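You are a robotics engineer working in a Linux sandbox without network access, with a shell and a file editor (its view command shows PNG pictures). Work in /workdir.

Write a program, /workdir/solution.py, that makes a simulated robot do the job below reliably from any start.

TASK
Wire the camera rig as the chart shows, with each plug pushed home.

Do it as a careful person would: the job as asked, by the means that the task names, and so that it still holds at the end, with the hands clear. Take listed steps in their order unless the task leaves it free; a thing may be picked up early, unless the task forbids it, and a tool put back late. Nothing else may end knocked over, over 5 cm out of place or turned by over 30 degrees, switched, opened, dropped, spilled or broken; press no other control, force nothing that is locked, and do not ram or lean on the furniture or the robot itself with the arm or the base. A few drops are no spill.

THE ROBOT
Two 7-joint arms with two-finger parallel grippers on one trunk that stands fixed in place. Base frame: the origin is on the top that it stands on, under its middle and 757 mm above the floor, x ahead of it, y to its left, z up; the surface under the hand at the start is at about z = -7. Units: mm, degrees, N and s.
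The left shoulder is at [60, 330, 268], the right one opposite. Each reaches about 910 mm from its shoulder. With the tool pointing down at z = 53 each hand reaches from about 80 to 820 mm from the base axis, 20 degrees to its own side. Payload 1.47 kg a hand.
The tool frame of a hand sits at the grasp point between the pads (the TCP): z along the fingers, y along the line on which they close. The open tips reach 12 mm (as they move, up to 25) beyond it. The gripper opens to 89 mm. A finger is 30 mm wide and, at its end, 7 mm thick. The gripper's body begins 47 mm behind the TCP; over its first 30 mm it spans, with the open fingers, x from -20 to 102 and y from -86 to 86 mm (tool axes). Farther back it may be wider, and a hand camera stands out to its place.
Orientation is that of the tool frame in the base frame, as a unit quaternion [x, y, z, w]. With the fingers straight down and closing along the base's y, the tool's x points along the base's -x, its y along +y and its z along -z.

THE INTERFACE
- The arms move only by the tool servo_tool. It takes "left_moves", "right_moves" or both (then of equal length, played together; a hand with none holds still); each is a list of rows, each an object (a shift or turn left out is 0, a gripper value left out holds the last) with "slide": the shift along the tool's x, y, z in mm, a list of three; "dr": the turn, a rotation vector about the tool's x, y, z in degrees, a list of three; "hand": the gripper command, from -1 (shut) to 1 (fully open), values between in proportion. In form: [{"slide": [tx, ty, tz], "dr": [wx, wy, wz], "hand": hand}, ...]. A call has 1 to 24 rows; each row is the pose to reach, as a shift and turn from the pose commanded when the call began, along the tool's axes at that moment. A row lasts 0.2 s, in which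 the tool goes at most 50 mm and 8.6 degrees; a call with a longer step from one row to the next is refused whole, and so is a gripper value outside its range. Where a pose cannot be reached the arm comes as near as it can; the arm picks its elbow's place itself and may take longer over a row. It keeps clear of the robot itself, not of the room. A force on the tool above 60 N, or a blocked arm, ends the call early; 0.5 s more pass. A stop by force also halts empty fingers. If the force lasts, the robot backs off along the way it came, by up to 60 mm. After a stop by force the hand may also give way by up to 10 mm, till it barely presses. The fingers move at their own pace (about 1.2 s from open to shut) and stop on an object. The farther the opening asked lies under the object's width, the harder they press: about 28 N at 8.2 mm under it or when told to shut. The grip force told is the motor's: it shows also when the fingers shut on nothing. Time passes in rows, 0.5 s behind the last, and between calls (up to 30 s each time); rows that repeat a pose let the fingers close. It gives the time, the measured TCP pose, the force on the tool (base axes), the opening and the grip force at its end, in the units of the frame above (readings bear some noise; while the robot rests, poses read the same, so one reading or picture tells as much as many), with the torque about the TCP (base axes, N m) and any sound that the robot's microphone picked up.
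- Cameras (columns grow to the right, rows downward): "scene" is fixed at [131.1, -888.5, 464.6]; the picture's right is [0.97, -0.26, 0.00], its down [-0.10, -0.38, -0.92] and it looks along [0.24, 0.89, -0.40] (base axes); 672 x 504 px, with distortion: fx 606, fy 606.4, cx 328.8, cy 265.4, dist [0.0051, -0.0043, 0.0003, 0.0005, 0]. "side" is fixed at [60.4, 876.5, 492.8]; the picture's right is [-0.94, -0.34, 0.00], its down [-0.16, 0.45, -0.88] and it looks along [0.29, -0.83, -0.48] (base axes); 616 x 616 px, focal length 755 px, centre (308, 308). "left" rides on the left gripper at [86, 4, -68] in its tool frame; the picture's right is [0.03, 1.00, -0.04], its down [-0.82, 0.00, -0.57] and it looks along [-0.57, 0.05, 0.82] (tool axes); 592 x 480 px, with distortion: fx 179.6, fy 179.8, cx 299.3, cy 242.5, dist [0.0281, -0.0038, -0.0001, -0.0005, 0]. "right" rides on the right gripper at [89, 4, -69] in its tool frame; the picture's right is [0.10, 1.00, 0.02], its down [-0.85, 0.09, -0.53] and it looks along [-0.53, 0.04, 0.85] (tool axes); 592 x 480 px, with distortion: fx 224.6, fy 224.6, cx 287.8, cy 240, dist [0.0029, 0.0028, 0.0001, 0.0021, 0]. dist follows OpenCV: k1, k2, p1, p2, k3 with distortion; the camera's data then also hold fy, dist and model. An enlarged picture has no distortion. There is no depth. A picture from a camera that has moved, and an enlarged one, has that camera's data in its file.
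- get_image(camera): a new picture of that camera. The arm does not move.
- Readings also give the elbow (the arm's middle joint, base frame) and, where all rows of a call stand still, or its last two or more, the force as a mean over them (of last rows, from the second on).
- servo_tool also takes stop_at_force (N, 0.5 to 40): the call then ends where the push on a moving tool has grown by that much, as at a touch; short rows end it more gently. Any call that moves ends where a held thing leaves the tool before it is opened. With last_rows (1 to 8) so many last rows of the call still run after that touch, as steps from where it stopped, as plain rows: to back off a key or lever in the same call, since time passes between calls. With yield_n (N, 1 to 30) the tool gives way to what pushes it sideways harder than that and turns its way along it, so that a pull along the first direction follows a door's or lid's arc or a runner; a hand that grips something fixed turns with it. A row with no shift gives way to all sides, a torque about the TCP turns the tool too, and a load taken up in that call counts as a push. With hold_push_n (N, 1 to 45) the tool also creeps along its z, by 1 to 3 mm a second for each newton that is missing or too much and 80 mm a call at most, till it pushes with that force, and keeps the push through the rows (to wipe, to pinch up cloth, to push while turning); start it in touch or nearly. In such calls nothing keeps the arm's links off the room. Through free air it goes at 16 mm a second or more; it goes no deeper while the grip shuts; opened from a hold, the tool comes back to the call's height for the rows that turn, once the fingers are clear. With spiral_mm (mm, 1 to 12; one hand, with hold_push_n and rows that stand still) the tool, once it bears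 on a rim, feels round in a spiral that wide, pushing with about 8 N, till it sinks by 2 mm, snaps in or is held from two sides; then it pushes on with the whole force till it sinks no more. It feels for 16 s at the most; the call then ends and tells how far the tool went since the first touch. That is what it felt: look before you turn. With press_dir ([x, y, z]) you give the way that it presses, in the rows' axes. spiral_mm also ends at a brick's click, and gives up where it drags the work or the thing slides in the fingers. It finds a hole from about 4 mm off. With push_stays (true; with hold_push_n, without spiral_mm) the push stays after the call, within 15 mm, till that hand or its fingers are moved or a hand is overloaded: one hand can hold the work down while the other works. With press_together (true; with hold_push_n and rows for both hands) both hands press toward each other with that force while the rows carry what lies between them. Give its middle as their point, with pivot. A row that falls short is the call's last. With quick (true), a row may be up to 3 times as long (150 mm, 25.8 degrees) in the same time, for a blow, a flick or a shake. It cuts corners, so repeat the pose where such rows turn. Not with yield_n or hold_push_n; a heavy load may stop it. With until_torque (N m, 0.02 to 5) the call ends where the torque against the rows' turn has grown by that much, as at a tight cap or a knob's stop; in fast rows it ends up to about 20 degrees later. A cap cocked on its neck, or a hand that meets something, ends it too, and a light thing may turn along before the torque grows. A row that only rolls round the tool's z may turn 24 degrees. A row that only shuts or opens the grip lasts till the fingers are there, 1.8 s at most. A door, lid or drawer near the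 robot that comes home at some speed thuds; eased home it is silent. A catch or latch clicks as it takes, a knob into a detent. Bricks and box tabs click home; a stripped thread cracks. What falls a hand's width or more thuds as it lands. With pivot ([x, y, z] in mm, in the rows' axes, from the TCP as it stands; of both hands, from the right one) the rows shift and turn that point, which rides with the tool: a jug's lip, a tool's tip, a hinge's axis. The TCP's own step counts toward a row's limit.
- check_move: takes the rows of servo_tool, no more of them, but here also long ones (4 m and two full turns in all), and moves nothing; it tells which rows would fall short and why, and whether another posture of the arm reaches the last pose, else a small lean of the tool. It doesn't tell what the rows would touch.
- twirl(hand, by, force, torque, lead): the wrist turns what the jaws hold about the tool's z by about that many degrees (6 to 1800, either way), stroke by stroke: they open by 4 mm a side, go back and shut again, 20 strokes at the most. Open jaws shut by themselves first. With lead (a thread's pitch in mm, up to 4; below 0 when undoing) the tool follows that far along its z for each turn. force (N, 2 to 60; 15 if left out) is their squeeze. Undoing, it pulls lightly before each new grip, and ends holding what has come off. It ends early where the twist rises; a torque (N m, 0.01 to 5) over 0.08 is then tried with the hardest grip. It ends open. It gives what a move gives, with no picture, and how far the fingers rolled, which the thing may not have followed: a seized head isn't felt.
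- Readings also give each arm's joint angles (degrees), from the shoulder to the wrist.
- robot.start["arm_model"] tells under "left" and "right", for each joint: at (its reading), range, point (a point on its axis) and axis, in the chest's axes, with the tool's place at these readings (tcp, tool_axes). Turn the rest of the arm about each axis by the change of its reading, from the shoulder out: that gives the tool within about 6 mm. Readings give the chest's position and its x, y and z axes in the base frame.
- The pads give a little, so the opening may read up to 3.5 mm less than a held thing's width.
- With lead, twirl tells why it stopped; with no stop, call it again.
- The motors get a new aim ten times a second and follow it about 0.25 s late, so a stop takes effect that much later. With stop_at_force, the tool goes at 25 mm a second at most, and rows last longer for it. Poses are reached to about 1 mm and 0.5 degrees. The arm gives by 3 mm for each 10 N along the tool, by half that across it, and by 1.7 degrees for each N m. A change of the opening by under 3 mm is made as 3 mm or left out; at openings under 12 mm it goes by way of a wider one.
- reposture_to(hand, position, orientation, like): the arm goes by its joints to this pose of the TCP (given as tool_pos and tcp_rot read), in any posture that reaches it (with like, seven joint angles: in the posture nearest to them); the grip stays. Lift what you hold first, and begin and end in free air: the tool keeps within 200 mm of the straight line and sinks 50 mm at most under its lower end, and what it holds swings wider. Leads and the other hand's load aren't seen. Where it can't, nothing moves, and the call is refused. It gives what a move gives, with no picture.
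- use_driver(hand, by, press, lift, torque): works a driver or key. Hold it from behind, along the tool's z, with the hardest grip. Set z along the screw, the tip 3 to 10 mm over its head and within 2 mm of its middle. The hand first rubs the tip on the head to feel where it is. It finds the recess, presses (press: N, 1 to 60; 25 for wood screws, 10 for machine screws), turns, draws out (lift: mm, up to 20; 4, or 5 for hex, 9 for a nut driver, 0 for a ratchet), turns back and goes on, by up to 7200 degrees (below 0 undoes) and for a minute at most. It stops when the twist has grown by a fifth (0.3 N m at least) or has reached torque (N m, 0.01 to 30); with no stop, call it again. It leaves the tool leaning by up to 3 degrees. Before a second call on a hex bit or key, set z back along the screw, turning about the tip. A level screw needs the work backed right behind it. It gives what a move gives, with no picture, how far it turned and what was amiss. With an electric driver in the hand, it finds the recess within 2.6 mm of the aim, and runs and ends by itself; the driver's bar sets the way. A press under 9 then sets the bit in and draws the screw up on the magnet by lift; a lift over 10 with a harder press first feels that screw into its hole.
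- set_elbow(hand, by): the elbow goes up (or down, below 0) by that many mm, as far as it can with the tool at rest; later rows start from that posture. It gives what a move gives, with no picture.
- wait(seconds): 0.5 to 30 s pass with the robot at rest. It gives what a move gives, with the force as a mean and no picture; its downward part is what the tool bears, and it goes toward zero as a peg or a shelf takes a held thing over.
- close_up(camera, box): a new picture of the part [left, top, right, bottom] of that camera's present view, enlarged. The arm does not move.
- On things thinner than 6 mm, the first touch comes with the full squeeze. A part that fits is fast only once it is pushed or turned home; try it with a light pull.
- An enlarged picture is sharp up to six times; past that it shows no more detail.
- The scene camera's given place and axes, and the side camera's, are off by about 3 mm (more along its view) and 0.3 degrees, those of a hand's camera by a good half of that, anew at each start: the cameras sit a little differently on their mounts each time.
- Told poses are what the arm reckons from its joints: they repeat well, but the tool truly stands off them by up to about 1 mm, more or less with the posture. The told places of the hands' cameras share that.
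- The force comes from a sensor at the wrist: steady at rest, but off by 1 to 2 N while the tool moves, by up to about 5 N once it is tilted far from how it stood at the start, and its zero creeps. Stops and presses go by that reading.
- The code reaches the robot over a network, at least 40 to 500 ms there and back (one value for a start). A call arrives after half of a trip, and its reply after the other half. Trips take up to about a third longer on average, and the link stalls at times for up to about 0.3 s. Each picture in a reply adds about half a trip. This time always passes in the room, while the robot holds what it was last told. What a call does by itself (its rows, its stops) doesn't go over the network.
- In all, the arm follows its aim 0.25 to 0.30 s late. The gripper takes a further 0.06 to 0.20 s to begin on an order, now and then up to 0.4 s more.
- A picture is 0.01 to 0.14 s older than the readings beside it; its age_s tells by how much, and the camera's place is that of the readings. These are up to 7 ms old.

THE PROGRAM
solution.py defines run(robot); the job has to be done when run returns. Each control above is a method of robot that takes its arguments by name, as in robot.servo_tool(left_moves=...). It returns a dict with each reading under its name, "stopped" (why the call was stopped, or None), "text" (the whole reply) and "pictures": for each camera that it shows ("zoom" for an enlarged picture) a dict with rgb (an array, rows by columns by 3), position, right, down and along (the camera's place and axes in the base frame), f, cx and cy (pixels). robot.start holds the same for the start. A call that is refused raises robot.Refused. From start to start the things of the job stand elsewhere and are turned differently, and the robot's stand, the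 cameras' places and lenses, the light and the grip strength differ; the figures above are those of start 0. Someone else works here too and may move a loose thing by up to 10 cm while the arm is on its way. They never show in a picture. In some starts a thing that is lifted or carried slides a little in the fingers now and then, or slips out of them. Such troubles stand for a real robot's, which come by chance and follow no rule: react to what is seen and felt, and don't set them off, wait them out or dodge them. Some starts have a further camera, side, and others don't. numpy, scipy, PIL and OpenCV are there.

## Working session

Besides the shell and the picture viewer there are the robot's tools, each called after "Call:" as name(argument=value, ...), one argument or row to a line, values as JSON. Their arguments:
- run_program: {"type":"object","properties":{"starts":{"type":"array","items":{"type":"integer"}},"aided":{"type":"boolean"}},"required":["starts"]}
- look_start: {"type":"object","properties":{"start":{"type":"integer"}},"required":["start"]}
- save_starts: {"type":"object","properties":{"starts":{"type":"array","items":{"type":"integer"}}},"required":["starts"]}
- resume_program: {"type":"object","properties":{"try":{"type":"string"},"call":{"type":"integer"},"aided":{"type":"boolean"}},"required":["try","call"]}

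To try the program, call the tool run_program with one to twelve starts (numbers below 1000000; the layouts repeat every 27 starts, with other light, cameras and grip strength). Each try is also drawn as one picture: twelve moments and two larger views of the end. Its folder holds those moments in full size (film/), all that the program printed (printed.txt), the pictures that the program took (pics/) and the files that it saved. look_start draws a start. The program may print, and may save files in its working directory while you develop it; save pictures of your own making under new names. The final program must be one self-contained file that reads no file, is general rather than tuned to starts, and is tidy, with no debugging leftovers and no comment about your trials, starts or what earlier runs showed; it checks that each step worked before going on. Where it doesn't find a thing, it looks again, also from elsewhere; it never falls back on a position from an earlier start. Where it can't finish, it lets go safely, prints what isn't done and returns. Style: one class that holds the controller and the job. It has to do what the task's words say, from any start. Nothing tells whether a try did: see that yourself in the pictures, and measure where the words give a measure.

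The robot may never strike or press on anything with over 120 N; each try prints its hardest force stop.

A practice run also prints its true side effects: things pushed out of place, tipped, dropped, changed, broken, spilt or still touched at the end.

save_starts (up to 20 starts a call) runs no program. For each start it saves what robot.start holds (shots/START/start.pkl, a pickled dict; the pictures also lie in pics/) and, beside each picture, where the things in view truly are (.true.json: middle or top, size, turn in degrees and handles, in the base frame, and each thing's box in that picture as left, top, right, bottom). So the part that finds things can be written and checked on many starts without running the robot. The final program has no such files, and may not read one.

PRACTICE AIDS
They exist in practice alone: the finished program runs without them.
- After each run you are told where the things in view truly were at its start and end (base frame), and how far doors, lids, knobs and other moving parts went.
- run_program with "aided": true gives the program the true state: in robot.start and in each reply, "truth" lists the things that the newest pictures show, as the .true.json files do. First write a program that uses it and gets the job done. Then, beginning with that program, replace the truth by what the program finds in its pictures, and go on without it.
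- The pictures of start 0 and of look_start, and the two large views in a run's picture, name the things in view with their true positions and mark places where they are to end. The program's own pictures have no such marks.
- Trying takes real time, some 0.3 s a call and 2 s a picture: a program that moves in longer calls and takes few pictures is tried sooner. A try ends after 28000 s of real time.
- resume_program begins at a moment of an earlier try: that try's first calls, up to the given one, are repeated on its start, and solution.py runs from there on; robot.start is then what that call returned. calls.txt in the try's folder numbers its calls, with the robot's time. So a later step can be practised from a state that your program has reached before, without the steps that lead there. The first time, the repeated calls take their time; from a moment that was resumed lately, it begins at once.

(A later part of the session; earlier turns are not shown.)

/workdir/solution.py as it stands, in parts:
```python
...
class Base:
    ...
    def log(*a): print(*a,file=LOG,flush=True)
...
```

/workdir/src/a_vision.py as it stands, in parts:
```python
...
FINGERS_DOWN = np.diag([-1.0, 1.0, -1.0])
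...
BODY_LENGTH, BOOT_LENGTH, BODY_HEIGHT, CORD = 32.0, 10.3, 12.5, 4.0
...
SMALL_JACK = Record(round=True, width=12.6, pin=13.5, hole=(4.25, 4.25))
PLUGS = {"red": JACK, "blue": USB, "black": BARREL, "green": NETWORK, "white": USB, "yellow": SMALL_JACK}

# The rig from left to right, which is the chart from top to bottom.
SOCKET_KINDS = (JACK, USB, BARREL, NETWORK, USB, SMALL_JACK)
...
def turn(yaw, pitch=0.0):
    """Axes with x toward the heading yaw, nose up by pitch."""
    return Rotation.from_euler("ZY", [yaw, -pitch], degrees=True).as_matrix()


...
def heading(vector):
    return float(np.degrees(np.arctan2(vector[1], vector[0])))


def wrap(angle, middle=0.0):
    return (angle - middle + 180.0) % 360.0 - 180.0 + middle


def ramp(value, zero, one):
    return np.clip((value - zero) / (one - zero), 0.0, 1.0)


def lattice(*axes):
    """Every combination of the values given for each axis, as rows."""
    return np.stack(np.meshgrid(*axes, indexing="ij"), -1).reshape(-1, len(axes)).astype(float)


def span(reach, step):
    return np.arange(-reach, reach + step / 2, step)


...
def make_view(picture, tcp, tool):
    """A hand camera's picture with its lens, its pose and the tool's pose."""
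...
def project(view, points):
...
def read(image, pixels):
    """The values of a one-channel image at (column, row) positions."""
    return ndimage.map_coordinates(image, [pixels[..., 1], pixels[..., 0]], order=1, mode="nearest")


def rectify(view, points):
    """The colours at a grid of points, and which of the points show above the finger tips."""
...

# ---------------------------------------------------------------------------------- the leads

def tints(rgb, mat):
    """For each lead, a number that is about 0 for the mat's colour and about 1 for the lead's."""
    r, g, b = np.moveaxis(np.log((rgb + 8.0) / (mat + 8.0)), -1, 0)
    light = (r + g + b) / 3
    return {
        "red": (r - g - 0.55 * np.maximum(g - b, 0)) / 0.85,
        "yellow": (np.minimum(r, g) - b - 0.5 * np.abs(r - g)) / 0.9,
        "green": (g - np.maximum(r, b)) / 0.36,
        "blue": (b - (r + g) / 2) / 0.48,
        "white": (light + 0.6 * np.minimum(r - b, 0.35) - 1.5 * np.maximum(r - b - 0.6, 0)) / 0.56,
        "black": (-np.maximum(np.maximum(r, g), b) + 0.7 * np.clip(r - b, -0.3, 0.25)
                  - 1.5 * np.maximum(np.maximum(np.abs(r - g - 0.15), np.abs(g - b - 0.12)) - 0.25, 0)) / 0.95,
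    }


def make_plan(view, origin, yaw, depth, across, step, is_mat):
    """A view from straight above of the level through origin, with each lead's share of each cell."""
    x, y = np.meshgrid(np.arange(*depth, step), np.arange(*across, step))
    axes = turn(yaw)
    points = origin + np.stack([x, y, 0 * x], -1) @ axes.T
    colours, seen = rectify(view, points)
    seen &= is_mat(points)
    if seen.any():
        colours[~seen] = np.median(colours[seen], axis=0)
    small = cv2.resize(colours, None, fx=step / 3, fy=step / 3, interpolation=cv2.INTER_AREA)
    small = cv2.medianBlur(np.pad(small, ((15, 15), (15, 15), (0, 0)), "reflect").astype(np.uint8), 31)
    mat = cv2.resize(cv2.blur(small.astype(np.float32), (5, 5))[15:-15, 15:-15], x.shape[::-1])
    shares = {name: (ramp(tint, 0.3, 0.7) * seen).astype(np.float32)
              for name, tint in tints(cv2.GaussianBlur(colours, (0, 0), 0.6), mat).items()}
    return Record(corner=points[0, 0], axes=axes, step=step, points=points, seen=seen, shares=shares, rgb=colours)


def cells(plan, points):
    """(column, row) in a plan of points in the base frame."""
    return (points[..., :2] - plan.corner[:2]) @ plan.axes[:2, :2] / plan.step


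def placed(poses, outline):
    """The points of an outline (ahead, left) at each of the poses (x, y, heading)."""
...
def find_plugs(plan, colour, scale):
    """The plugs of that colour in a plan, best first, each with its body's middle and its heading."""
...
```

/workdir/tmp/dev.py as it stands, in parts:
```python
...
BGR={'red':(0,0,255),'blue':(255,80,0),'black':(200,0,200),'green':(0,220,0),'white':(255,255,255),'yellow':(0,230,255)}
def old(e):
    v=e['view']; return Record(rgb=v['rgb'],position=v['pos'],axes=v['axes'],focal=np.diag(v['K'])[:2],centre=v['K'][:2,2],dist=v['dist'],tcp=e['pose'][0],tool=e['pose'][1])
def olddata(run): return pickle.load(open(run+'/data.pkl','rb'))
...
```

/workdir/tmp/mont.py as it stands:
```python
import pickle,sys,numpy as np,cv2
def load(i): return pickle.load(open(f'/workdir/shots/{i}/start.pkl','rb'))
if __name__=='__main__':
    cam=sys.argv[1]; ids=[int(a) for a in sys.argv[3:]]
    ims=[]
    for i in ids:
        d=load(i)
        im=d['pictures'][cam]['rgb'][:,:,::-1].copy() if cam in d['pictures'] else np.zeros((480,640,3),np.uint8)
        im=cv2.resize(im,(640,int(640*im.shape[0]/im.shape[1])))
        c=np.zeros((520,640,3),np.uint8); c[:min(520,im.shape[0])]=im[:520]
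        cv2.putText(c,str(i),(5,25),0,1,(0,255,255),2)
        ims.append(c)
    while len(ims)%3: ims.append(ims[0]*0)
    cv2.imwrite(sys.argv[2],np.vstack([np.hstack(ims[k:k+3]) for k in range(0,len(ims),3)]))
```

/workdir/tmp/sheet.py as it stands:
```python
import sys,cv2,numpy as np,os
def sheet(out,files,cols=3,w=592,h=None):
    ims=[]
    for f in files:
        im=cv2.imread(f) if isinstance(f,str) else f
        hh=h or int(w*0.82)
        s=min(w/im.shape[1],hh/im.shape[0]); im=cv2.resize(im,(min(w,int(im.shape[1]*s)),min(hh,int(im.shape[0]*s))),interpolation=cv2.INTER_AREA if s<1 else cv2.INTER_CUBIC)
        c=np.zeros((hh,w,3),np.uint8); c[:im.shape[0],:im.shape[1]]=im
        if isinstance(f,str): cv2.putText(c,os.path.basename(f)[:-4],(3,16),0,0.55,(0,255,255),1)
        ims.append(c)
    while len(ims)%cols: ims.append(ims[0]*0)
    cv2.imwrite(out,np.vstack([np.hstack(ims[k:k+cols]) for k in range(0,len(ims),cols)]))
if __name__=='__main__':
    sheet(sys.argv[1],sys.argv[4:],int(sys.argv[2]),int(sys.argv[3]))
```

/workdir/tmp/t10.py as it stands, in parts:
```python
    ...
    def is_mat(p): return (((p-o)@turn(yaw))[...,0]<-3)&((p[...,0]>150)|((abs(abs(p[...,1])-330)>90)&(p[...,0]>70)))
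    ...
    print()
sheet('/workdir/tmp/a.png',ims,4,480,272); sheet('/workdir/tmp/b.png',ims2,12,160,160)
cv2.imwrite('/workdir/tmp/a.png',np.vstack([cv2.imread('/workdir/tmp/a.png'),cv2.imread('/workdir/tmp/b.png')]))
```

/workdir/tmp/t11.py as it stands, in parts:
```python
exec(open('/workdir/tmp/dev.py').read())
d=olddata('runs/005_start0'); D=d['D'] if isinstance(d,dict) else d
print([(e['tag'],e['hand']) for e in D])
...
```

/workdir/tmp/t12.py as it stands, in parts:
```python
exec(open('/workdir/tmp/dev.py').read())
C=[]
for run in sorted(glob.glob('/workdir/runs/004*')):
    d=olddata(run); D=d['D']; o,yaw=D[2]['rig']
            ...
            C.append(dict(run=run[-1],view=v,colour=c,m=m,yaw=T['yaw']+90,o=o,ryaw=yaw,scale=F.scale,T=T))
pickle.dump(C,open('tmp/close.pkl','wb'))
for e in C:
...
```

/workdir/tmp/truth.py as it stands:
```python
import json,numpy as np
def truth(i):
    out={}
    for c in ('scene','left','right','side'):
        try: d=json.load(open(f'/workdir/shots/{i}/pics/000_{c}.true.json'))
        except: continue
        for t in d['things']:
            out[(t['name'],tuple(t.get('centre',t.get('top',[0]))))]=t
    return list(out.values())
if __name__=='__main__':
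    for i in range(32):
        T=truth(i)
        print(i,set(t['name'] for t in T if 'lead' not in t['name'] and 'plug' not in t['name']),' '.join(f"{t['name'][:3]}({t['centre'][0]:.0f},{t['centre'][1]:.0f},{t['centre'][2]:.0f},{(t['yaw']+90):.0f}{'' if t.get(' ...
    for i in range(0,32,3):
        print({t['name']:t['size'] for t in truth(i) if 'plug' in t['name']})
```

```bash
cd /workdir && cat > tmp/t13.py <<'E'
exec(open('/workdir/tmp/dev.py').read())
from mont import load
from truth import truth
R={c:[] for c in PLUGS}; M=[]
for i in range(32):
    s=load(i); T=[t for t in truth(i) if 'plug' in t['name']]
    for cam in ('left','right','side','scene'):
        if cam not in s['pictures']: continue
        v=make_view(s['pictures'][cam],None,None)
        tr=json.load(open(f'shots/{i}/pics/000_{cam}.true.json'))['things']
        for t in tr:
            if 'plug' not in t['name']: continue
            c=t['name'].split()[0]; m=np.array(t['centre'])+turn(t['yaw']+90)[:,0]*(10.3-PLUGS[c].pin)/2
            if cam in('scene',): continue
            px=project(v,m)
            if not(8<px[0]<v.rgb.shape[1]-8 and 8<px[1]<(v.rgb.shape[0]-8 if cam=='side' else 240)): continue
            g=m+lattice(span(45,5),span(45,5),[0]); q=project(v,g)
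            mat=np.array([np.median(read(v.rgb[...,k].astype(float),q)) for k in range(3)])
            q=project(v,m+lattice(span(8,2),span(2,1),[0])@turn(t['yaw']+90).T)
            col=np.array([np.median(read(v.rgb[...,k].astype(float),q)) for k in range(3)])
            L=np.log((col+8)/(mat+8)); R[c].append([L[0]-L[1],L[1]-L[2],L.mean()])
for c in R:
    if R[c]: print(c,len(R[c]),np.percentile(R[c],[3,15,50,85,97],axis=0).T.round(2).tolist())
for run in sorted(glob.glob('/workdir/runs/004*')):
    d=olddata(run); D=d['D']; o,yaw=D[2]['rig']; o=o*[1,1,0]
    for e in D:
        if e['tag']=='over' and e['hand']=='right':
            v=old(e); plan=make_plan(v,o,yaw,(-300,0),(-560,0),1.0,lambda p:p[...,0]>150)
            for p in find_plugs(plan,'yellow',1)[:2]:
                q=cells(plan,p.middle).round().astype(int); col=plan.rgb[q[1],q[0]]; mat=np.median(plan.rgb[max(q[1]-40,0):q[1]+40,max(q[0]-40,0):q[0]+40].reshape(-1,3),0)
                L=np.log((col+8)/(mat+8)); print('y',np.array([L[0]-L[1],L[1]-L[2],L.mean()]),end=' ')
C=pickle.load(open('tmp/close.pkl','rb'));R={c:[] for c in PLUGS}
for e in C:
    v=e['view']; mat=np.median(v.rgb.reshape(-1,3),0); q=project(v,e['m']+lattice(span(8,2),span(2,1),[0])@turn(e['yaw']).T)
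    col=np.array([np.median(read(v.rgb[...,k].astype(float),q)) for k in range(3)]); L=np.log((col+8)/(mat+8)); R[e['colour']].append([L[0]-L[1],L[1]-L[2],L.mean()])
print()
for c in R:
    if R[c]: print(c,len(R[c]),np.percentile(R[c],[0,50,100],axis=0).T.round(2).tolist())
E
python tmp/t13.py
```

```text
red 176 [[0.74, 0.9, 1.06, 1.19, 1.27], [-0.03, 0.03, 0.16, 0.34, 0.55], [-0.93, -0.7, -0.41, -0.23, -0.03]]
blue 148 [[-0.5, -0.38, -0.28, -0.18, -0.09], [-0.54, -0.48, -0.38, -0.33, -0.25], [-1.11, -0.44, -0.3, -0.23, -0.09]]
black 182 [[0.04, 0.11, 0.15, 0.2, 0.23], [-0.01, 0.04, 0.1, 0.14, 0.18], [-1.41, -1.11, -0.88, -0.65, -0.38]]
green 161 [[-0.64, -0.55, -0.45, -0.36, -0.29], [0.4, 0.53, 0.62, 0.71, 0.79], [-0.9, -0.56, -0.35, -0.25, -0.13]]
white 187 [[0.12, 0.14, 0.18, 0.23, 0.25], [0.07, 0.1, 0.15, 0.2, 0.24], [-0.11, 0.31, 0.42, 0.51, 0.63]]
y [0.37 1.11 0.05] y [0.35 1.15 0.09] y [ 0.38  1.39 -0.1 ] y [0.45 1.45 0.01] y [0.38 0.99 0.02] y [0.4  0.98 0.08] y [ 0.33  0.97 -0.11] y [ 0.35  1.06 -0.14] y [ 0.41  1.52 -0.15] y [ 0.39  1.45 -0.14] y [0.31 0.83 0.18] y [0.32 0.97 0.  ] 
red 12 [[0.94, 1.15, 1.37], [0.1, 0.19, 0.34], [-0.52, -0.44, -0.2]]
blue 12 [[-0.48, -0.32, -0.12], [-0.46, -0.41, -0.35], [-0.48, -0.3, -0.22]]
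black 12 [[0.12, 0.17, 0.26], [0.09, 0.14, 0.18], [-1.03, -0.93, -0.55]]
green 12 [[-0.58, -0.47, -0.42], [0.57, 0.72, 0.78], [-0.49, -0.39, -0.3]]
white 12 [[0.15, 0.19, 0.24], [0.14, 0.18, 0.21], [0.28, 0.41, 0.54]]
```

```bash
cd /workdir && python - <<'E'
s=open('src/a_vision.py').read()
i=s.index('# ---------------------------------------------------------------------------------- the leads')
s=s[:i]+'''# ---------------------------------------------------------------------------------- the leads

def colour_shares(rgb, mat):
    """For each lead, a number that is 0 for the mat, in shade too, and 1 for the lead's colour."""
    r, g, b = np.moveaxis(np.log((rgb + 8.0) / (mat + 8.0)), -1, 0)
    light, strength, hue = (r + g + b) / 3, np.hypot(r - g, g - b), np.degrees(np.arctan2(g - b, r - g))
    shares = {colour: ramp(strength / full, 0.3, 0.65) * ramp(np.abs(wrap(hue - middle)), 34, 22)
              for colour, (middle, full) in TINTS.items()}
    grey = ramp(r - b, 0.07, 0.16) * ramp(strength, 0.55, 0.42) * ramp(np.abs(r - 2 * g + b), 0.3, 0.18)
    return {**shares, "white": grey * ramp(light, -0.05, 0.2), "black": grey * ramp(light, -0.2, -0.5)}


def make_plan(views, origin, yaw, depth, across, step, is_mat):
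    """A view from straight above of the level through origin, with each lead's share of each cell."""
    x, y = np.meshgrid(np.arange(*depth, step), np.arange(*across, step))
    points = origin + np.stack([x, y, 0 * x], -1) @ turn(yaw).T
    plan = Record(corner=points[0, 0], axes=turn(yaw), step=step, points=points,
                  shares={colour: np.zeros(x.shape, np.float32) for colour in PLUGS})
    on_mat = is_mat(points)
    for view in views:
        colours, seen = rectify(view, points)
        if not (seen & on_mat).any():
            continue
        ground = np.where((seen & on_mat)[..., None], colours, np.median(colours[seen & on_mat][::7], axis=0))
        small = cv2.resize(ground, None, fx=step / 3, fy=step / 3, interpolation=cv2.INTER_AREA)
        small = cv2.medianBlur(np.pad(small, ((20, 20), (20, 20), (0, 0)), "reflect").astype(np.uint8), 41)
        mat = cv2.resize(cv2.blur(small.astype(np.float32), (5, 5))[20:-20, 20:-20], x.shape[::-1])
        for colour, share in colour_shares(cv2.GaussianBlur(colours, (0, 0), 0.7), mat).items():
            valid = seen if colour in TINTS else seen & on_mat
            plan.shares[colour][valid] = share[valid]
    return plan


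def cells(plan, points):
    """(column, row) in a plan of points in the base frame."""
    return (points[..., :2] - plan.corner[:2]) @ plan.axes[:2, :2] / plan.step


def placed(poses, outline):
    """The points of an outline (ahead, left) at a pose (x, y, heading), or at each of many."""
    angle = np.radians(poses[..., 2:3])
    cos, sin = np.cos(angle), np.sin(angle)
    return np.stack([poses[..., 0:1] + cos * outline[:, 0] - sin * outline[:, 1],
                     poses[..., 1:2] + sin * outline[:, 0] + cos * outline[:, 1]], -1)


def erase(image, plan, pose, back, front, half_width):
    """Clears a rectangle at a pose (x, y, heading) in an image of the plan."""
    corners = np.array([[back, -half_width], [back, half_width], [front, half_width], [front, -half_width]])
    cv2.fillConvexPoly(image, cells(plan, placed(pose, corners)).round().astype(np.int32), 0)


def plug_pattern(kind, scale):
    """Points round a plug's middle, and weights that add up to about 1.3 where it lies."""
    half, side = BODY_LENGTH / 2, kind.width / 2
    parts = [
        (lattice(np.linspace(1 - half, half - 1, 11), np.linspace(0.9 - side, side - 0.9, 5)), 1.0),
        (lattice(-half - np.arange(2, 21, 2), [-1, 1]), 0.35),
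        (lattice(np.linspace(2 - half, half - 2, 8), [-side - 1.5, side + 1.5]), -0.3),
        (lattice(-half - np.array([4, 7, 10]), [-5.2, 5.2]), -0.25),
        (lattice(half + np.array([1.5, 3.5, 7, 12, 17]), [-4, -1.3, 1.3, 4]), -0.4),
    ]
    weights = np.concatenate([np.full(len(points), weight / len(points)) for points, weight in parts])
    return np.concatenate([points for points, _ in parts]) * scale, weights


def find_plugs(plan, colour, scale):
    """The plugs of that colour in a plan, best first, each with its body's middle and its heading."""
    share, kind, plugs = plan.shares[colour].copy(), PLUGS[colour], []
    outline, weights = plug_pattern(kind, scale)

    def scores(poses):
        return read(share, cells(plan, placed(poses, outline))) @ weights

    stride = max(1, round(2.0 / plan.step))
    for _ in range(4):
        bulk = cv2.GaussianBlur(share, (0, 0), 5.0 / plan.step)[::stride, ::stride].ravel()
        thickest = np.argsort(-bulk)[:600]
        seeds = plan.points[::stride, ::stride].reshape(-1, 3)[thickest[bulk[thickest] > 0.5], :2]
        if not len(seeds):
            break
        trials = np.concatenate([np.c_[seeds, np.full(len(seeds), angle)] for angle in range(0, 360, 10)])
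        pose = trials[scores(trials).argmax()]
        for step in (1.0, 0.5, 0.25):
            trials = pose + lattice(span(2 * step, step), span(2 * step, step), span(6 * step, 2 * step))
            fits = scores(trials)
            pose = trials[fits > fits.max() - 0.004].mean(0)
        if fits.max() < 0.75:
            break
        erase(share, plan, pose, -BODY_LENGTH / 2 - 2, BODY_LENGTH / 2 + 2, kind.width / 2 + 0.5)
        erase(share, plan, pose, -BODY_LENGTH / 2 - BOOT_LENGTH - 4, 0, 4.5)
        plugs.append(Record(colour=colour, middle=np.r_[pose[:2], plan.corner[2]], yaw=wrap(pose[2]),
                            score=float(fits.max())))
    return sorted(plugs, key=lambda plug: -plug.score)


def plug_parts(kind, scale):
    """Points that span a plug's body, boot, pin and first bit of cord, round the body's middle."""
    angles = np.radians(np.arange(7.5, 360, 15))
    circle = np.c_[np.cos(angles), np.sin(angles)]

    def ring(x, size, is_round):
        half = np.broadcast_to(size, 2) / 2
        radius = half[0] if is_round else 1.0
        return np.c_[np.full(len(circle), x), circle * radius + np.sign(circle) * (half - radius)]

    end, body, pin = BODY_LENGTH / 2, np.array([kind.width, BODY_HEIGHT]), np.array(kind.hole) - 0.75
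    parts = [
        [ring(side * (end - back), body - 2 + 2 * back, kind.round) for side in (-1, 1) for back in (0, 1)],
        [ring(-end, 7.9, True), ring(-end - BOOT_LENGTH, 5.2, True)],
        [ring(end, pin, kind.round), ring(end + kind.pin, pin, kind.round)],
        [ring(-end, CORD, True), ring(-end - 3 * BOOT_LENGTH, CORD, True)],
    ]
    return [np.concatenate(rings) * scale for rings in parts]


def plug_outline(view, kind, scale, middle, axes):
    """Points of a plug, in its own frame, that make its outline in a view, and their outward ways."""
    hulls, points, normals = [], [], []
    for part in plug_parts(kind, scale):
        pixels = project(view, middle + part @ axes.T).astype(np.float32)
        order = cv2.convexHull(pixels, returnPoints=False)[:, 0]
        hulls.append((part[np.r_[order, order[0]]], pixels[np.r_[order, order[0]]]))
    per_mm = view.focal[0] / ((middle - view.position) @ view.axes[2])
    for corners, pixels in hulls[:3]:
        run = np.r_[0, np.cumsum(np.linalg.norm(np.diff(pixels, axis=0), axis=1))]
        for at in np.arange(0.1, run[-1], 0.8 * per_mm):
            k = np.searchsorted(run, at) - 1
            part, way = (at - run[k]) / (run[k + 1] - run[k]), pixels[k + 1] - pixels[k]
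            normal = np.array([way[1], -way[0]]) / np.linalg.norm(way) * per_mm
            outside = (pixels[k] + part * way + 0.7 * normal).tolist()
            if all(cv2.pointPolygonTest(other, outside, False) < 0 for _, other in hulls):
                points.append(corners[k] + part * (corners[k + 1] - corners[k]))
                normals.append(normal)
    return np.array(points), np.array(normals)


def fit_plug(view, kind, scale, middle, axes, trials, doubt):
    """Fits a plug's outline to the edges in a view.

    trials are rough changes of its pose to start from, as shifts and turns in its own axes; doubt
    is how far each of the six may well be off. Gives the pose and the share of the outline seen.
    """
    logs = np.log(cv2.GaussianBlur(view.rgb.astype(np.float32), (0, 0), 1.0) + 12.0)
    channels = [logs.mean(-1), 2 * (logs[..., 0] - logs[..., 1]), 2 * (logs[..., 1] - logs[..., 2])]

    def moved(change):
        turned = axes @ Rotation.from_rotvec(change[..., 3:], degrees=True).as_matrix()
        return middle + change[..., :3] @ axes.T, turned

    def pixels(change):
        place, turned = moved(change)
        return project(view, place[..., None, :] + points @ np.swapaxes(turned, -1, -2))

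    def contrast(at, way):
        return np.sqrt(sum((read(channel, at + way) - read(channel, at - way)) ** 2 for channel in channels))

    def misfit(change, found, weight):
        off = ((pixels(change) - found) * normals).sum(1) / (normals ** 2).sum(1)
        return np.r_[weight * np.arctan(off / 0.3), change / doubt]

    points, normals = plug_outline(view, kind, scale, middle, axes)
    rough = ramp(contrast(pixels(trials), 0.7 * normals), 0.1, 0.5).mean(1)
    change = trials[(rough - 0.004 * ((trials / doubt) ** 2).sum(1)).argmax()]
    for reach in (1.5, 0.8, 0.6):
        points, normals = plug_outline(view, kind, scale, *moved(change))
        steps = span(reach, 0.05)
        lines = pixels(change)[:, None] + steps[:, None] * normals[:, None]
        profiles = ndimage.gaussian_filter1d(contrast(lines, 0.3 * normals[:, None]), 2, axis=1)
        weight, best = ramp(profiles.max(1), 0.08, 0.25), profiles.argmax(1)
        change = least_squares(misfit, change, args=(lines[np.arange(len(lines)), best], weight)).x
    place, turned = moved(change)
    return Record(middle=place, axes=turned, change=change, seen=float((weight * (np.abs(steps[best]) < 0.5)).mean()))
'''
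s=s.replace('''"yellow": SMALL_JACK}
''','''"yellow": SMALL_JACK}
TINTS = {"red": (9, 1.0), "yellow": (71, 0.9), "green": (125, 0.7), "blue": (233, 0.48)}  # hue, strength
''')
open('src/a_vision.py','w').write(s)
E
cat >> tmp/dev.py <<'E'
def drawplan(plan,plugs=(),views=None):
    if views is None:
        im=np.clip(sum(plan.shares[c][...,None]*np.array(BGR[c]) for c in BGR)+30,0,255).astype(np.uint8).copy()
    else:
        im=np.zeros(plan.points.shape,np.uint8)
        for v in views:
            c,s=rectify(v,plan.points)
            if s.any(): im[s]=np.clip(c[s][:,::-1]*(110/c[s].mean()),0,255)
    for p in plugs:
        k=PLUGS[p.colour]; w=k.width/2
        o=np.array([[16+k.pin,0],[16,0],[16,w],[-16,w],[-16,-w],[16,-w],[16,0]])
        q=cells(plan,placed(np.array([[*p.middle[:2],p.yaw]]),o))[0]
        cv2.polylines(im,[(q*16).astype(np.int32)],False,(255,255,0),1,cv2.LINE_AA,4)
    return im
def drawfit(v,kind,scale,f,text='',crop=None):
    im=np.clip(v.rgb[:,:,::-1]*min(2.2,90/v.rgb.mean()),0,255).astype(np.uint8).copy()
    P,N=plug_outline(v,kind,scale,f.middle,f.axes); Q=project(v,f.middle+P@f.axes.T)
    for q in Q: cv2.circle(im,tuple(int(a) for a in (q*16)),12,(0,255,255),-1,cv2.LINE_AA,4)
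    if crop:
        c=Q.mean(0); r=int(np.abs(Q-c).max()*crop); im=cv2.resize(cv2.getRectSubPix(im,(2*r,2*r),(float(c[0]),float(c[1]))),(400,400))
    for k,t in enumerate(text.split('\n')): cv2.putText(im,t,(3,28+30*k),0,0.95,(255,255,255),2)
    return im
E
cat > tmp/t14.py <<'E'
exec(open('/workdir/tmp/dev.py').read())
C=pickle.load(open('tmp/close.pkl','rb')); ims=[]; t=time.time()
for n,e in enumerate(C):
    v,c,m=e['view'],e['colour'],e['m']
    plan=make_plan([v],m,e['ryaw'],(-55,55),(-55,55),0.5,lambda p:(((p-e['o'])@turn(e['ryaw']))[...,0]<-3)&(p[...,0]>150))
    P=find_plugs(plan,c,e['scale']); p=min(P,key=lambda p:np.linalg.norm(p.middle-m))
    f=fit_plug(v,PLUGS[c],e['scale'],p.middle,turn(p.yaw),lattice(span(9,1),span(2,1),[0],[0],[0],span(4,2)),np.array([5,2,1,2,2,4]))
    print(c[:3],[round(q.score,2) for q in P],((p.middle-m)@turn(p.yaw))[:2].round(1),((f.middle-m)@turn(p.yaw)).round(1),round(wrap(heading(f.axes[:,0])-e['yaw'])),round(f.seen,2),end='\n' if n%2 else ' | ')
    if c in('black','white') and n%2==0: ims.append(drawfit(v,PLUGS[c],e['scale'],f,crop=1.2))
print(time.time()-t)
d=olddata('runs/005_start0'); D=d['D'] if isinstance(d,dict) else d
G=[e for e in D if e['tag'] in('grip','front')][:12]
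for k,e in enumerate(G):
    v=old(e); c=['white','green','black'][k//4]; ax=v.tool@FINGERS_DOWN
    f=fit_plug(v,PLUGS[c],1.0,v.tcp+ax@[5,0,-20],ax,lattice(span(10,1),[0],span(6,2),[0],span(24,3),[0]),np.array([4,0.5,2,2,8,1]))
    print(c,e['tag'],f.change.round(1),round(f.seen,2)); ims.append(drawfit(v,PLUGS[c],1,f,crop=1.2))
sheet('tmp/a.png',ims,6,280,280)
E
python tmp/t14.py
```

```text
red [1.35, 1.0] [2.3 0.2] [1.3 0.2 0.2] 0 0.8 | red [1.35] [ 1.8 -0.4] [ 1.  -0.2  1.2] 0 0.64
blu [1.35] [ 1.4 -0.4] [ 0.8 -0.1 -0.8] 0 0.92 | blu [1.34] [ 0.4 -1. ] [-0.1 -0.8 -0.3] 0 0.92
bla [1.15, 0.9] [ 0.5 -0.8] [ 0.3 -1.1 -2.1] 0 0.81 | bla [1.2, 1.04] [ 0.9 -0.9] [ 0.7 -1.  -2. ] 0 0.81
gre [1.35] [ 3.4 -0.7] [ 1.6 -0.6  0.8] 0 0.9 | gre [1.35] [ 3.5 -0.6] [ 1.9 -0.3  0.8] 0 0.9
whi [1.23] [ 3.8 -0.6] [ 1.3 -0.6  0.4] 0 0.96 | whi [1.29] [ 3.5 -0.6] [ 1.1 -0.6  0.4] 0 0.96
red [1.35] [ 1.4 -0.6] [ 0.3 -0.7 -0.4] 0 0.68 | red [1.35] [ 1.5 -0.6] [ 0.6 -0.6 -0.6] -1 0.7
blu [1.33] [ 0.8 -1. ] [ 0.5 -0.9 -1.1] -1 0.9 | blu [1.35] [ 0.7 -0.5] [ 0.4 -0.5 -1.1] -1 0.9
bla [1.02] [ 2.5 -1.2] [ 0.8 -0.9 -0. ] -1 0.84 | bla [1.1] [ 1.  -1.5] [-0.1 -1.  -0.4] -1 0.83
gre [1.35] [ 1.8 -0.2] [ 0.6 -0.1 -0.1] -1 0.88 | gre [1.35] [ 2.2 -0.8] [ 0.9 -0.6 -0.2] 0 0.85
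whi [1.34, 0.78] [1.5 0.9] [ 0.8  0.  -1. ] 0 0.96 | whi [1.35, 0.91] [1.7 1.2] [ 1.5  0.3 -1.4] 0 0.92
red [1.35] [2.8 0.3] [ 1.8  0.3 -0.4] 0 0.65 | red [1.35] [2.7 0.9] [1.7 0.8 1.6] -1 0.76
blu [1.35] [ 3.1 -1. ] [ 1.9 -0.9 -0.2] 0 0.98 | blu [1.35] [ 2.8 -0.4] [ 1.7 -0.2  0.3] 0 0.98
bla [1.27] [ 3.3 -1. ] [ 2.3 -1.  -0.4] 0 0.82 | bla [1.31] [1.9 0.6] [ 1.6  0.6 -1.7] 0 0.84
gre [1.35] [2.1 0.8] [ 0.9  0.7 -0.3] 0 0.89 | gre [1.35] [2.1 1.9] [ 0.9  1.8 -0.2] 0 0.63
whi [1.26] [3.3 0.5] [ 1.3  0.5 -0.2] -1 0.97 | whi [1.3] [3.3 0.3] [1.3 0.3 0. ] 0 0.96
red [1.35, 1.35] [1.1 0.5] [ 0.5  0.7 -1.4] 0 0.77 | red [1.35, 1.35] [ 1.6 -0.3] [ 0.8 -0.4  0.3] 0 0.76
blu [1.35] [ 0.6 -1. ] [ 0.3 -0.9 -1. ] 0 0.92 | blu [1.35] [ 1.3 -0.9] [ 0.9 -0.7 -1.1] 0 0.93
bla [1.22, 1.19] [ 3.  -0.1] [ 1.5 -0.  -1.7] 0 0.84 | bla [1.24, 0.91] [1.9 0.1] [ 1.  -0.   0.1] 1 0.82
gre [1.35] [ 2.5 -0.1] [ 1.3 -0.1 -0.9] 1 0.71 | gre [1.35] [2.3 0.8] [ 1.5  0.6 -1.1] 0 0.81
whi [1.35] [1.8 0.2] [0.3 0.  1.1] 0 0.88 | whi [1.35] [ 1.9 -0.4] [ 0.9 -0.6  0.2] 0 0.92
red [1.35] [2.1 0.1] [ 1.5  0.  -0.7] 0 0.67 | red [1.35] [ 2.6 -0.7] [ 1.9 -0.7 -0.5] 0 0.64
blu [1.35] [0.8 2.7] [ 0.4  2.5 -0.3] 0 0.92 | blu [1.33] [1.1 2. ] [ 0.4  1.7 -0.8] 0 0.92
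bla [1.26] [2.8 0.5] [ 1.7  0.4 -2.2] 0 0.8 | bla [1.31] [2.4 0.8] [ 1.8  1.1 -0.2] 0 0.87
gre [1.35] [ 2.1 -0.2] [ 1.3 -0.2 -1.9] 0 0.89 | gre [1.35] [ 2.6 -0.6] [ 1.4 -0.7 -0.7] 0 0.9
whi [1.33] [ 1.4 -0.7] [ 0.6 -0.8 -1.2] 0 0.97 | whi [1.32] [ 1.8 -0.5] [ 1.2 -0.7 -1.2] 0 0.94
red [1.35, 0.97] [ 1.6 -0.6] [ 0.9 -0.5 -2. ] 0 0.66 | red [1.35, 1.3] [ 1.2 -0.9] [ 0.3 -1.  -0.2] 0 0.74
blu [1.35, 0.92, 0.8] [ 1.3 -0.1] [ 0.5 -0.2 -1.6] 0 0.98 | blu [1.35, 1.2] [ 1.5 -0.6] [ 1.  -0.7 -1.3] 0 0.94
bla [1.34, 1.31] [ 0.9 -0.8] [ 0.3 -0.8 -1.8] 0 0.81 | bla [1.34, 1.31] [ 1.  -0.7] [-0.  -0.7 -0.5] 0 0.84
gre [1.35] [1.8 0.8] [ 0.8  0.8 -1.2] 1 0.61 | gre [1.35] [ 1.9 -1. ] [ 1.  -0.9 -0.6] 0 0.88
whi [1.3] [1.8 0.5] [ 0.8 -0.1  0. ] 0 0.98 | whi [1.27] [1.3 0.7] [0.5 0.2 0.3] 0 0.98
6.161686897277832
white grip [ 5.4  0.9 -3.1 -1.   1.2 -0.5] 0.75
white front [ 5.4  1.3 -2.9 -1.2 -1.2 -0.3] 0.82
white grip [ 0.4  0.9 -2.4 -1.6  3.8  0.1] 0.67
white front [-1.1  0.4  0.6 -1.4 -4.6 -1.4] 0.65
green grip [ 5.4  0.6 -3.5  0.1  2.5 -0.1] 0.9
green front [ 5.8  0.6 -3.4  1.6 -3.4  0.6] 0.91
green grip [ 4.9  0.4 -3.7 -1.3  1.8 -0.1] 0.85
green front [ 6.2  0.6 -5.  -0.1 -1.9  0.1] 0.91
black grip [ 6.  -0.4 -6.7  1.2 -3.7  0.2] 0.82
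black front [  7.   -0.5  -6.7   1.4 -11.9   1.2] 0.94
black grip [  7.2  -0.3  -6.    1.1 -10.3   0.4] 0.83
black front [ 7.  -0.6 -5.6  1.2 -9.5  0.5] 0.83
```

View /workdir/tmp/a.png

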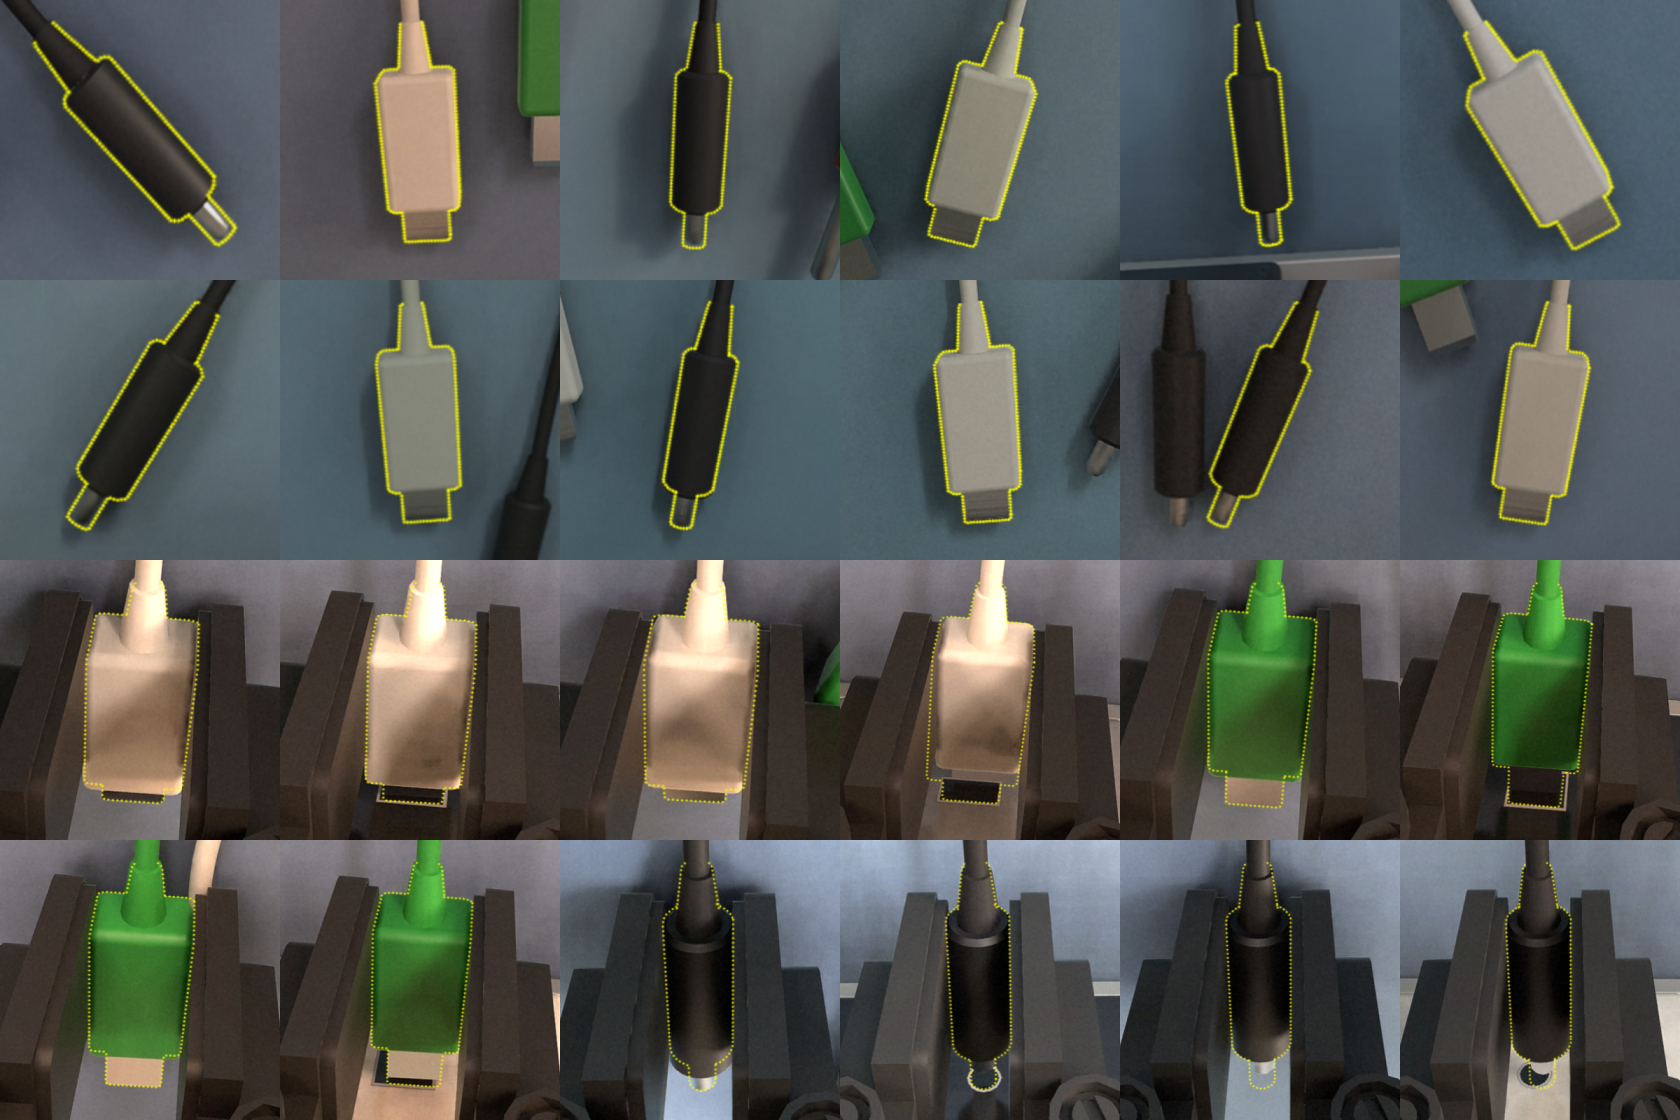

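```bash
cd /workdir && python - <<'E'
s=open('src/a_vision.py').read()
s=s.replace('''        [ring(end, pin, kind.round), ring(end + kind.pin, pin, kind.round)],
''','''        [ring(end + kind.pin - back, pin - (back == 0) * 1.5 * kind.round, kind.round) for back in (0, 1, kind.pin)],
''')
i=s.index('def fit_plug')
s=s[:i]+'''def fit_plug(view, kind, scale, middle, axes, trials, doubt):
    """Fits a plug's outline against the mat to the edges in a view.

    trials are rough changes of its pose to start from, as shifts and turns in its own axes; doubt
    is how far each of the six may well be off. Gives the pose and the share of the outline seen.
    """
    logs = np.log(cv2.GaussianBlur(view.rgb.astype(np.float32), (0, 0), 1.0) + 8.0)
    beside_cord = project(view, middle + lattice(np.arange(-44, -27, 2), span(20, 2), [0]) @ axes.T)
    channels = [channel - np.median(read(channel, beside_cord))
                for channel in (logs.mean(-1), 2 * (logs[..., 0] - logs[..., 1]), 2 * (logs[..., 1] - logs[..., 2]))]
    solid = np.maximum(ramp(np.hypot(*channels[1:]), 0.1, 0.36), ramp(channels[0], -0.8, -1.2))

    def moved(change):
        turned = axes @ Rotation.from_rotvec(change[..., 3:], degrees=True).as_matrix()
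        return middle + change[..., :3] @ axes.T, turned

    def pixels(change):
        place, turned = moved(change)
        return project(view, place[..., None, :] + points @ np.swapaxes(turned, -1, -2))

    def contrast(at, way, reach):
        step = np.sqrt(sum((read(image, at + reach * way) - read(image, at - reach * way)) ** 2 for image in channels))
        return step * ramp(read(solid, at - 0.8 * way) - read(solid, at + 0.8 * way), 0.1, 0.45)

    def misfit(change, found, weight):
        off = ((pixels(change) - found) * normals).sum(1) / (normals ** 2).sum(1)
        return np.r_[weight * np.arctan(off / 0.5), change / doubt]

    points, normals = plug_outline(view, kind, scale, middle, axes)
    rough = ramp(contrast(pixels(trials), normals, 0.7), 0.1, 0.4).mean(1)
    change = trials[(rough - 0.003 * ((trials / doubt) ** 2).sum(1)).argmax()]
    for reach in (1.5, 0.8, 0.6):
        points, normals = plug_outline(view, kind, scale, *moved(change))
        steps = span(reach, 0.05)
        lines = pixels(change)[:, None] + steps[:, None] * normals[:, None]
        profiles = ndimage.gaussian_filter1d(contrast(lines, normals[:, None], 0.3), 2, axis=1)
        weight, best = ramp(profiles.max(1), 0.08, 0.25), profiles.argmax(1)
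        change = least_squares(misfit, change, args=(lines[np.arange(len(lines)), best], weight)).x
    place, turned = moved(change)
    return Record(middle=place, axes=turned, change=change, seen=float((weight * (np.abs(steps[best]) < 0.5)).mean()))
'''
open('src/a_vision.py','w').write(s)
E
cat > tmp/t14.py <<'E'
exec(open('/workdir/tmp/dev.py').read())
C=pickle.load(open('tmp/close.pkl','rb')); ims=[]; t=time.time(); R={}
for n,e in enumerate(C):
    v,c,m=e['view'],e['colour'],e['m']
    plan=make_plan([v],m,e['ryaw'],(-55,55),(-55,55),0.5,lambda p:(((p-e['o'])@turn(e['ryaw']))[...,0]<-3)&(p[...,0]>150))
    P=find_plugs(plan,c,e['scale']); p=min(P,key=lambda p:np.linalg.norm(p.middle-m))
    f=fit_plug(v,PLUGS[c],e['scale'],p.middle,turn(p.yaw),lattice(span(9,1),span(2,1),[0],[0],[0],span(4,2)),np.array([5,2,1,2,2,4]))
    R.setdefault(c,[]).append([*((f.middle-m)@turn(p.yaw)),wrap(heading(f.axes[:,0])-e['yaw']),f.seen])
    if c in('red',) and n%2==0: ims.append(drawfit(v,PLUGS[c],e['scale'],f,crop=1.2))
for c in R: print(c,np.mean(R[c],0),np.std(R[c],0),np.min(R[c],0)[-1])
d=olddata('runs/005_start0'); D=d['D'] if isinstance(d,dict) else d
G=[e for e in D if e['tag'] in('grip',)][:6]
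for k,e in enumerate(G):
    v=old(e); c=['white','green','black'][k//2]; ax=v.tool@FINGERS_DOWN
    f=fit_plug(v,PLUGS[c],1.0,v.tcp+ax@[5,0,-20],ax,lattice(span(10,1),[0],span(6,2),[0],span(24,3),[0]),np.array([3,0.5,1,2,4,1]))
    print(c,e['tag'],f.change.round(1),round(f.seen,2)); ims.append(drawfit(v,PLUGS[c],1,f,crop=1.2))
sheet('tmp/a.png',ims,6,280,280)
E
python tmp/t14.py
```

```text
red [ 0.94 -0.16  0.14 -0.03  0.69] [0.52 0.65 0.5  0.47 0.06] 0.577528715133667
blue [ 0.71 -0.14 -0.72 -0.16  0.92] [0.55 1.06 0.39 0.3  0.03] 0.8742572665214539
black [ 1.1  -0.38 -1.29 -0.1   0.84] [0.73 0.68 0.27 0.4  0.02] 0.8140037655830383
green [ 1.16 -0.02 -0.29 -0.02  0.86] [0.37 0.7  0.6  0.4  0.03] 0.7890456318855286
white [ 0.92 -0.18 -0.29 -0.12  0.95] [0.33 0.43 0.6  0.29 0.02] 0.9216174483299255
white grip [ 1.9  0.8  0.5 -1.   3.4 -0.2] 0.48
white grip [-0.9  0.8 -1.  -0.2  4.7 -0.5] 0.51
green grip [ 1.8  0.6  0.2 -0.5  4.7 -0.1] 0.47
green grip [ 1.3  0.5  0.  -1.2  4.3  0.1] 0.42
black grip [ 1.  -0.3 -0.2  0.5 -0.3 -0.5] 0.36
black grip [ 1.  -0.2  0.1  0.4  0.1 -0.7] 0.35
```

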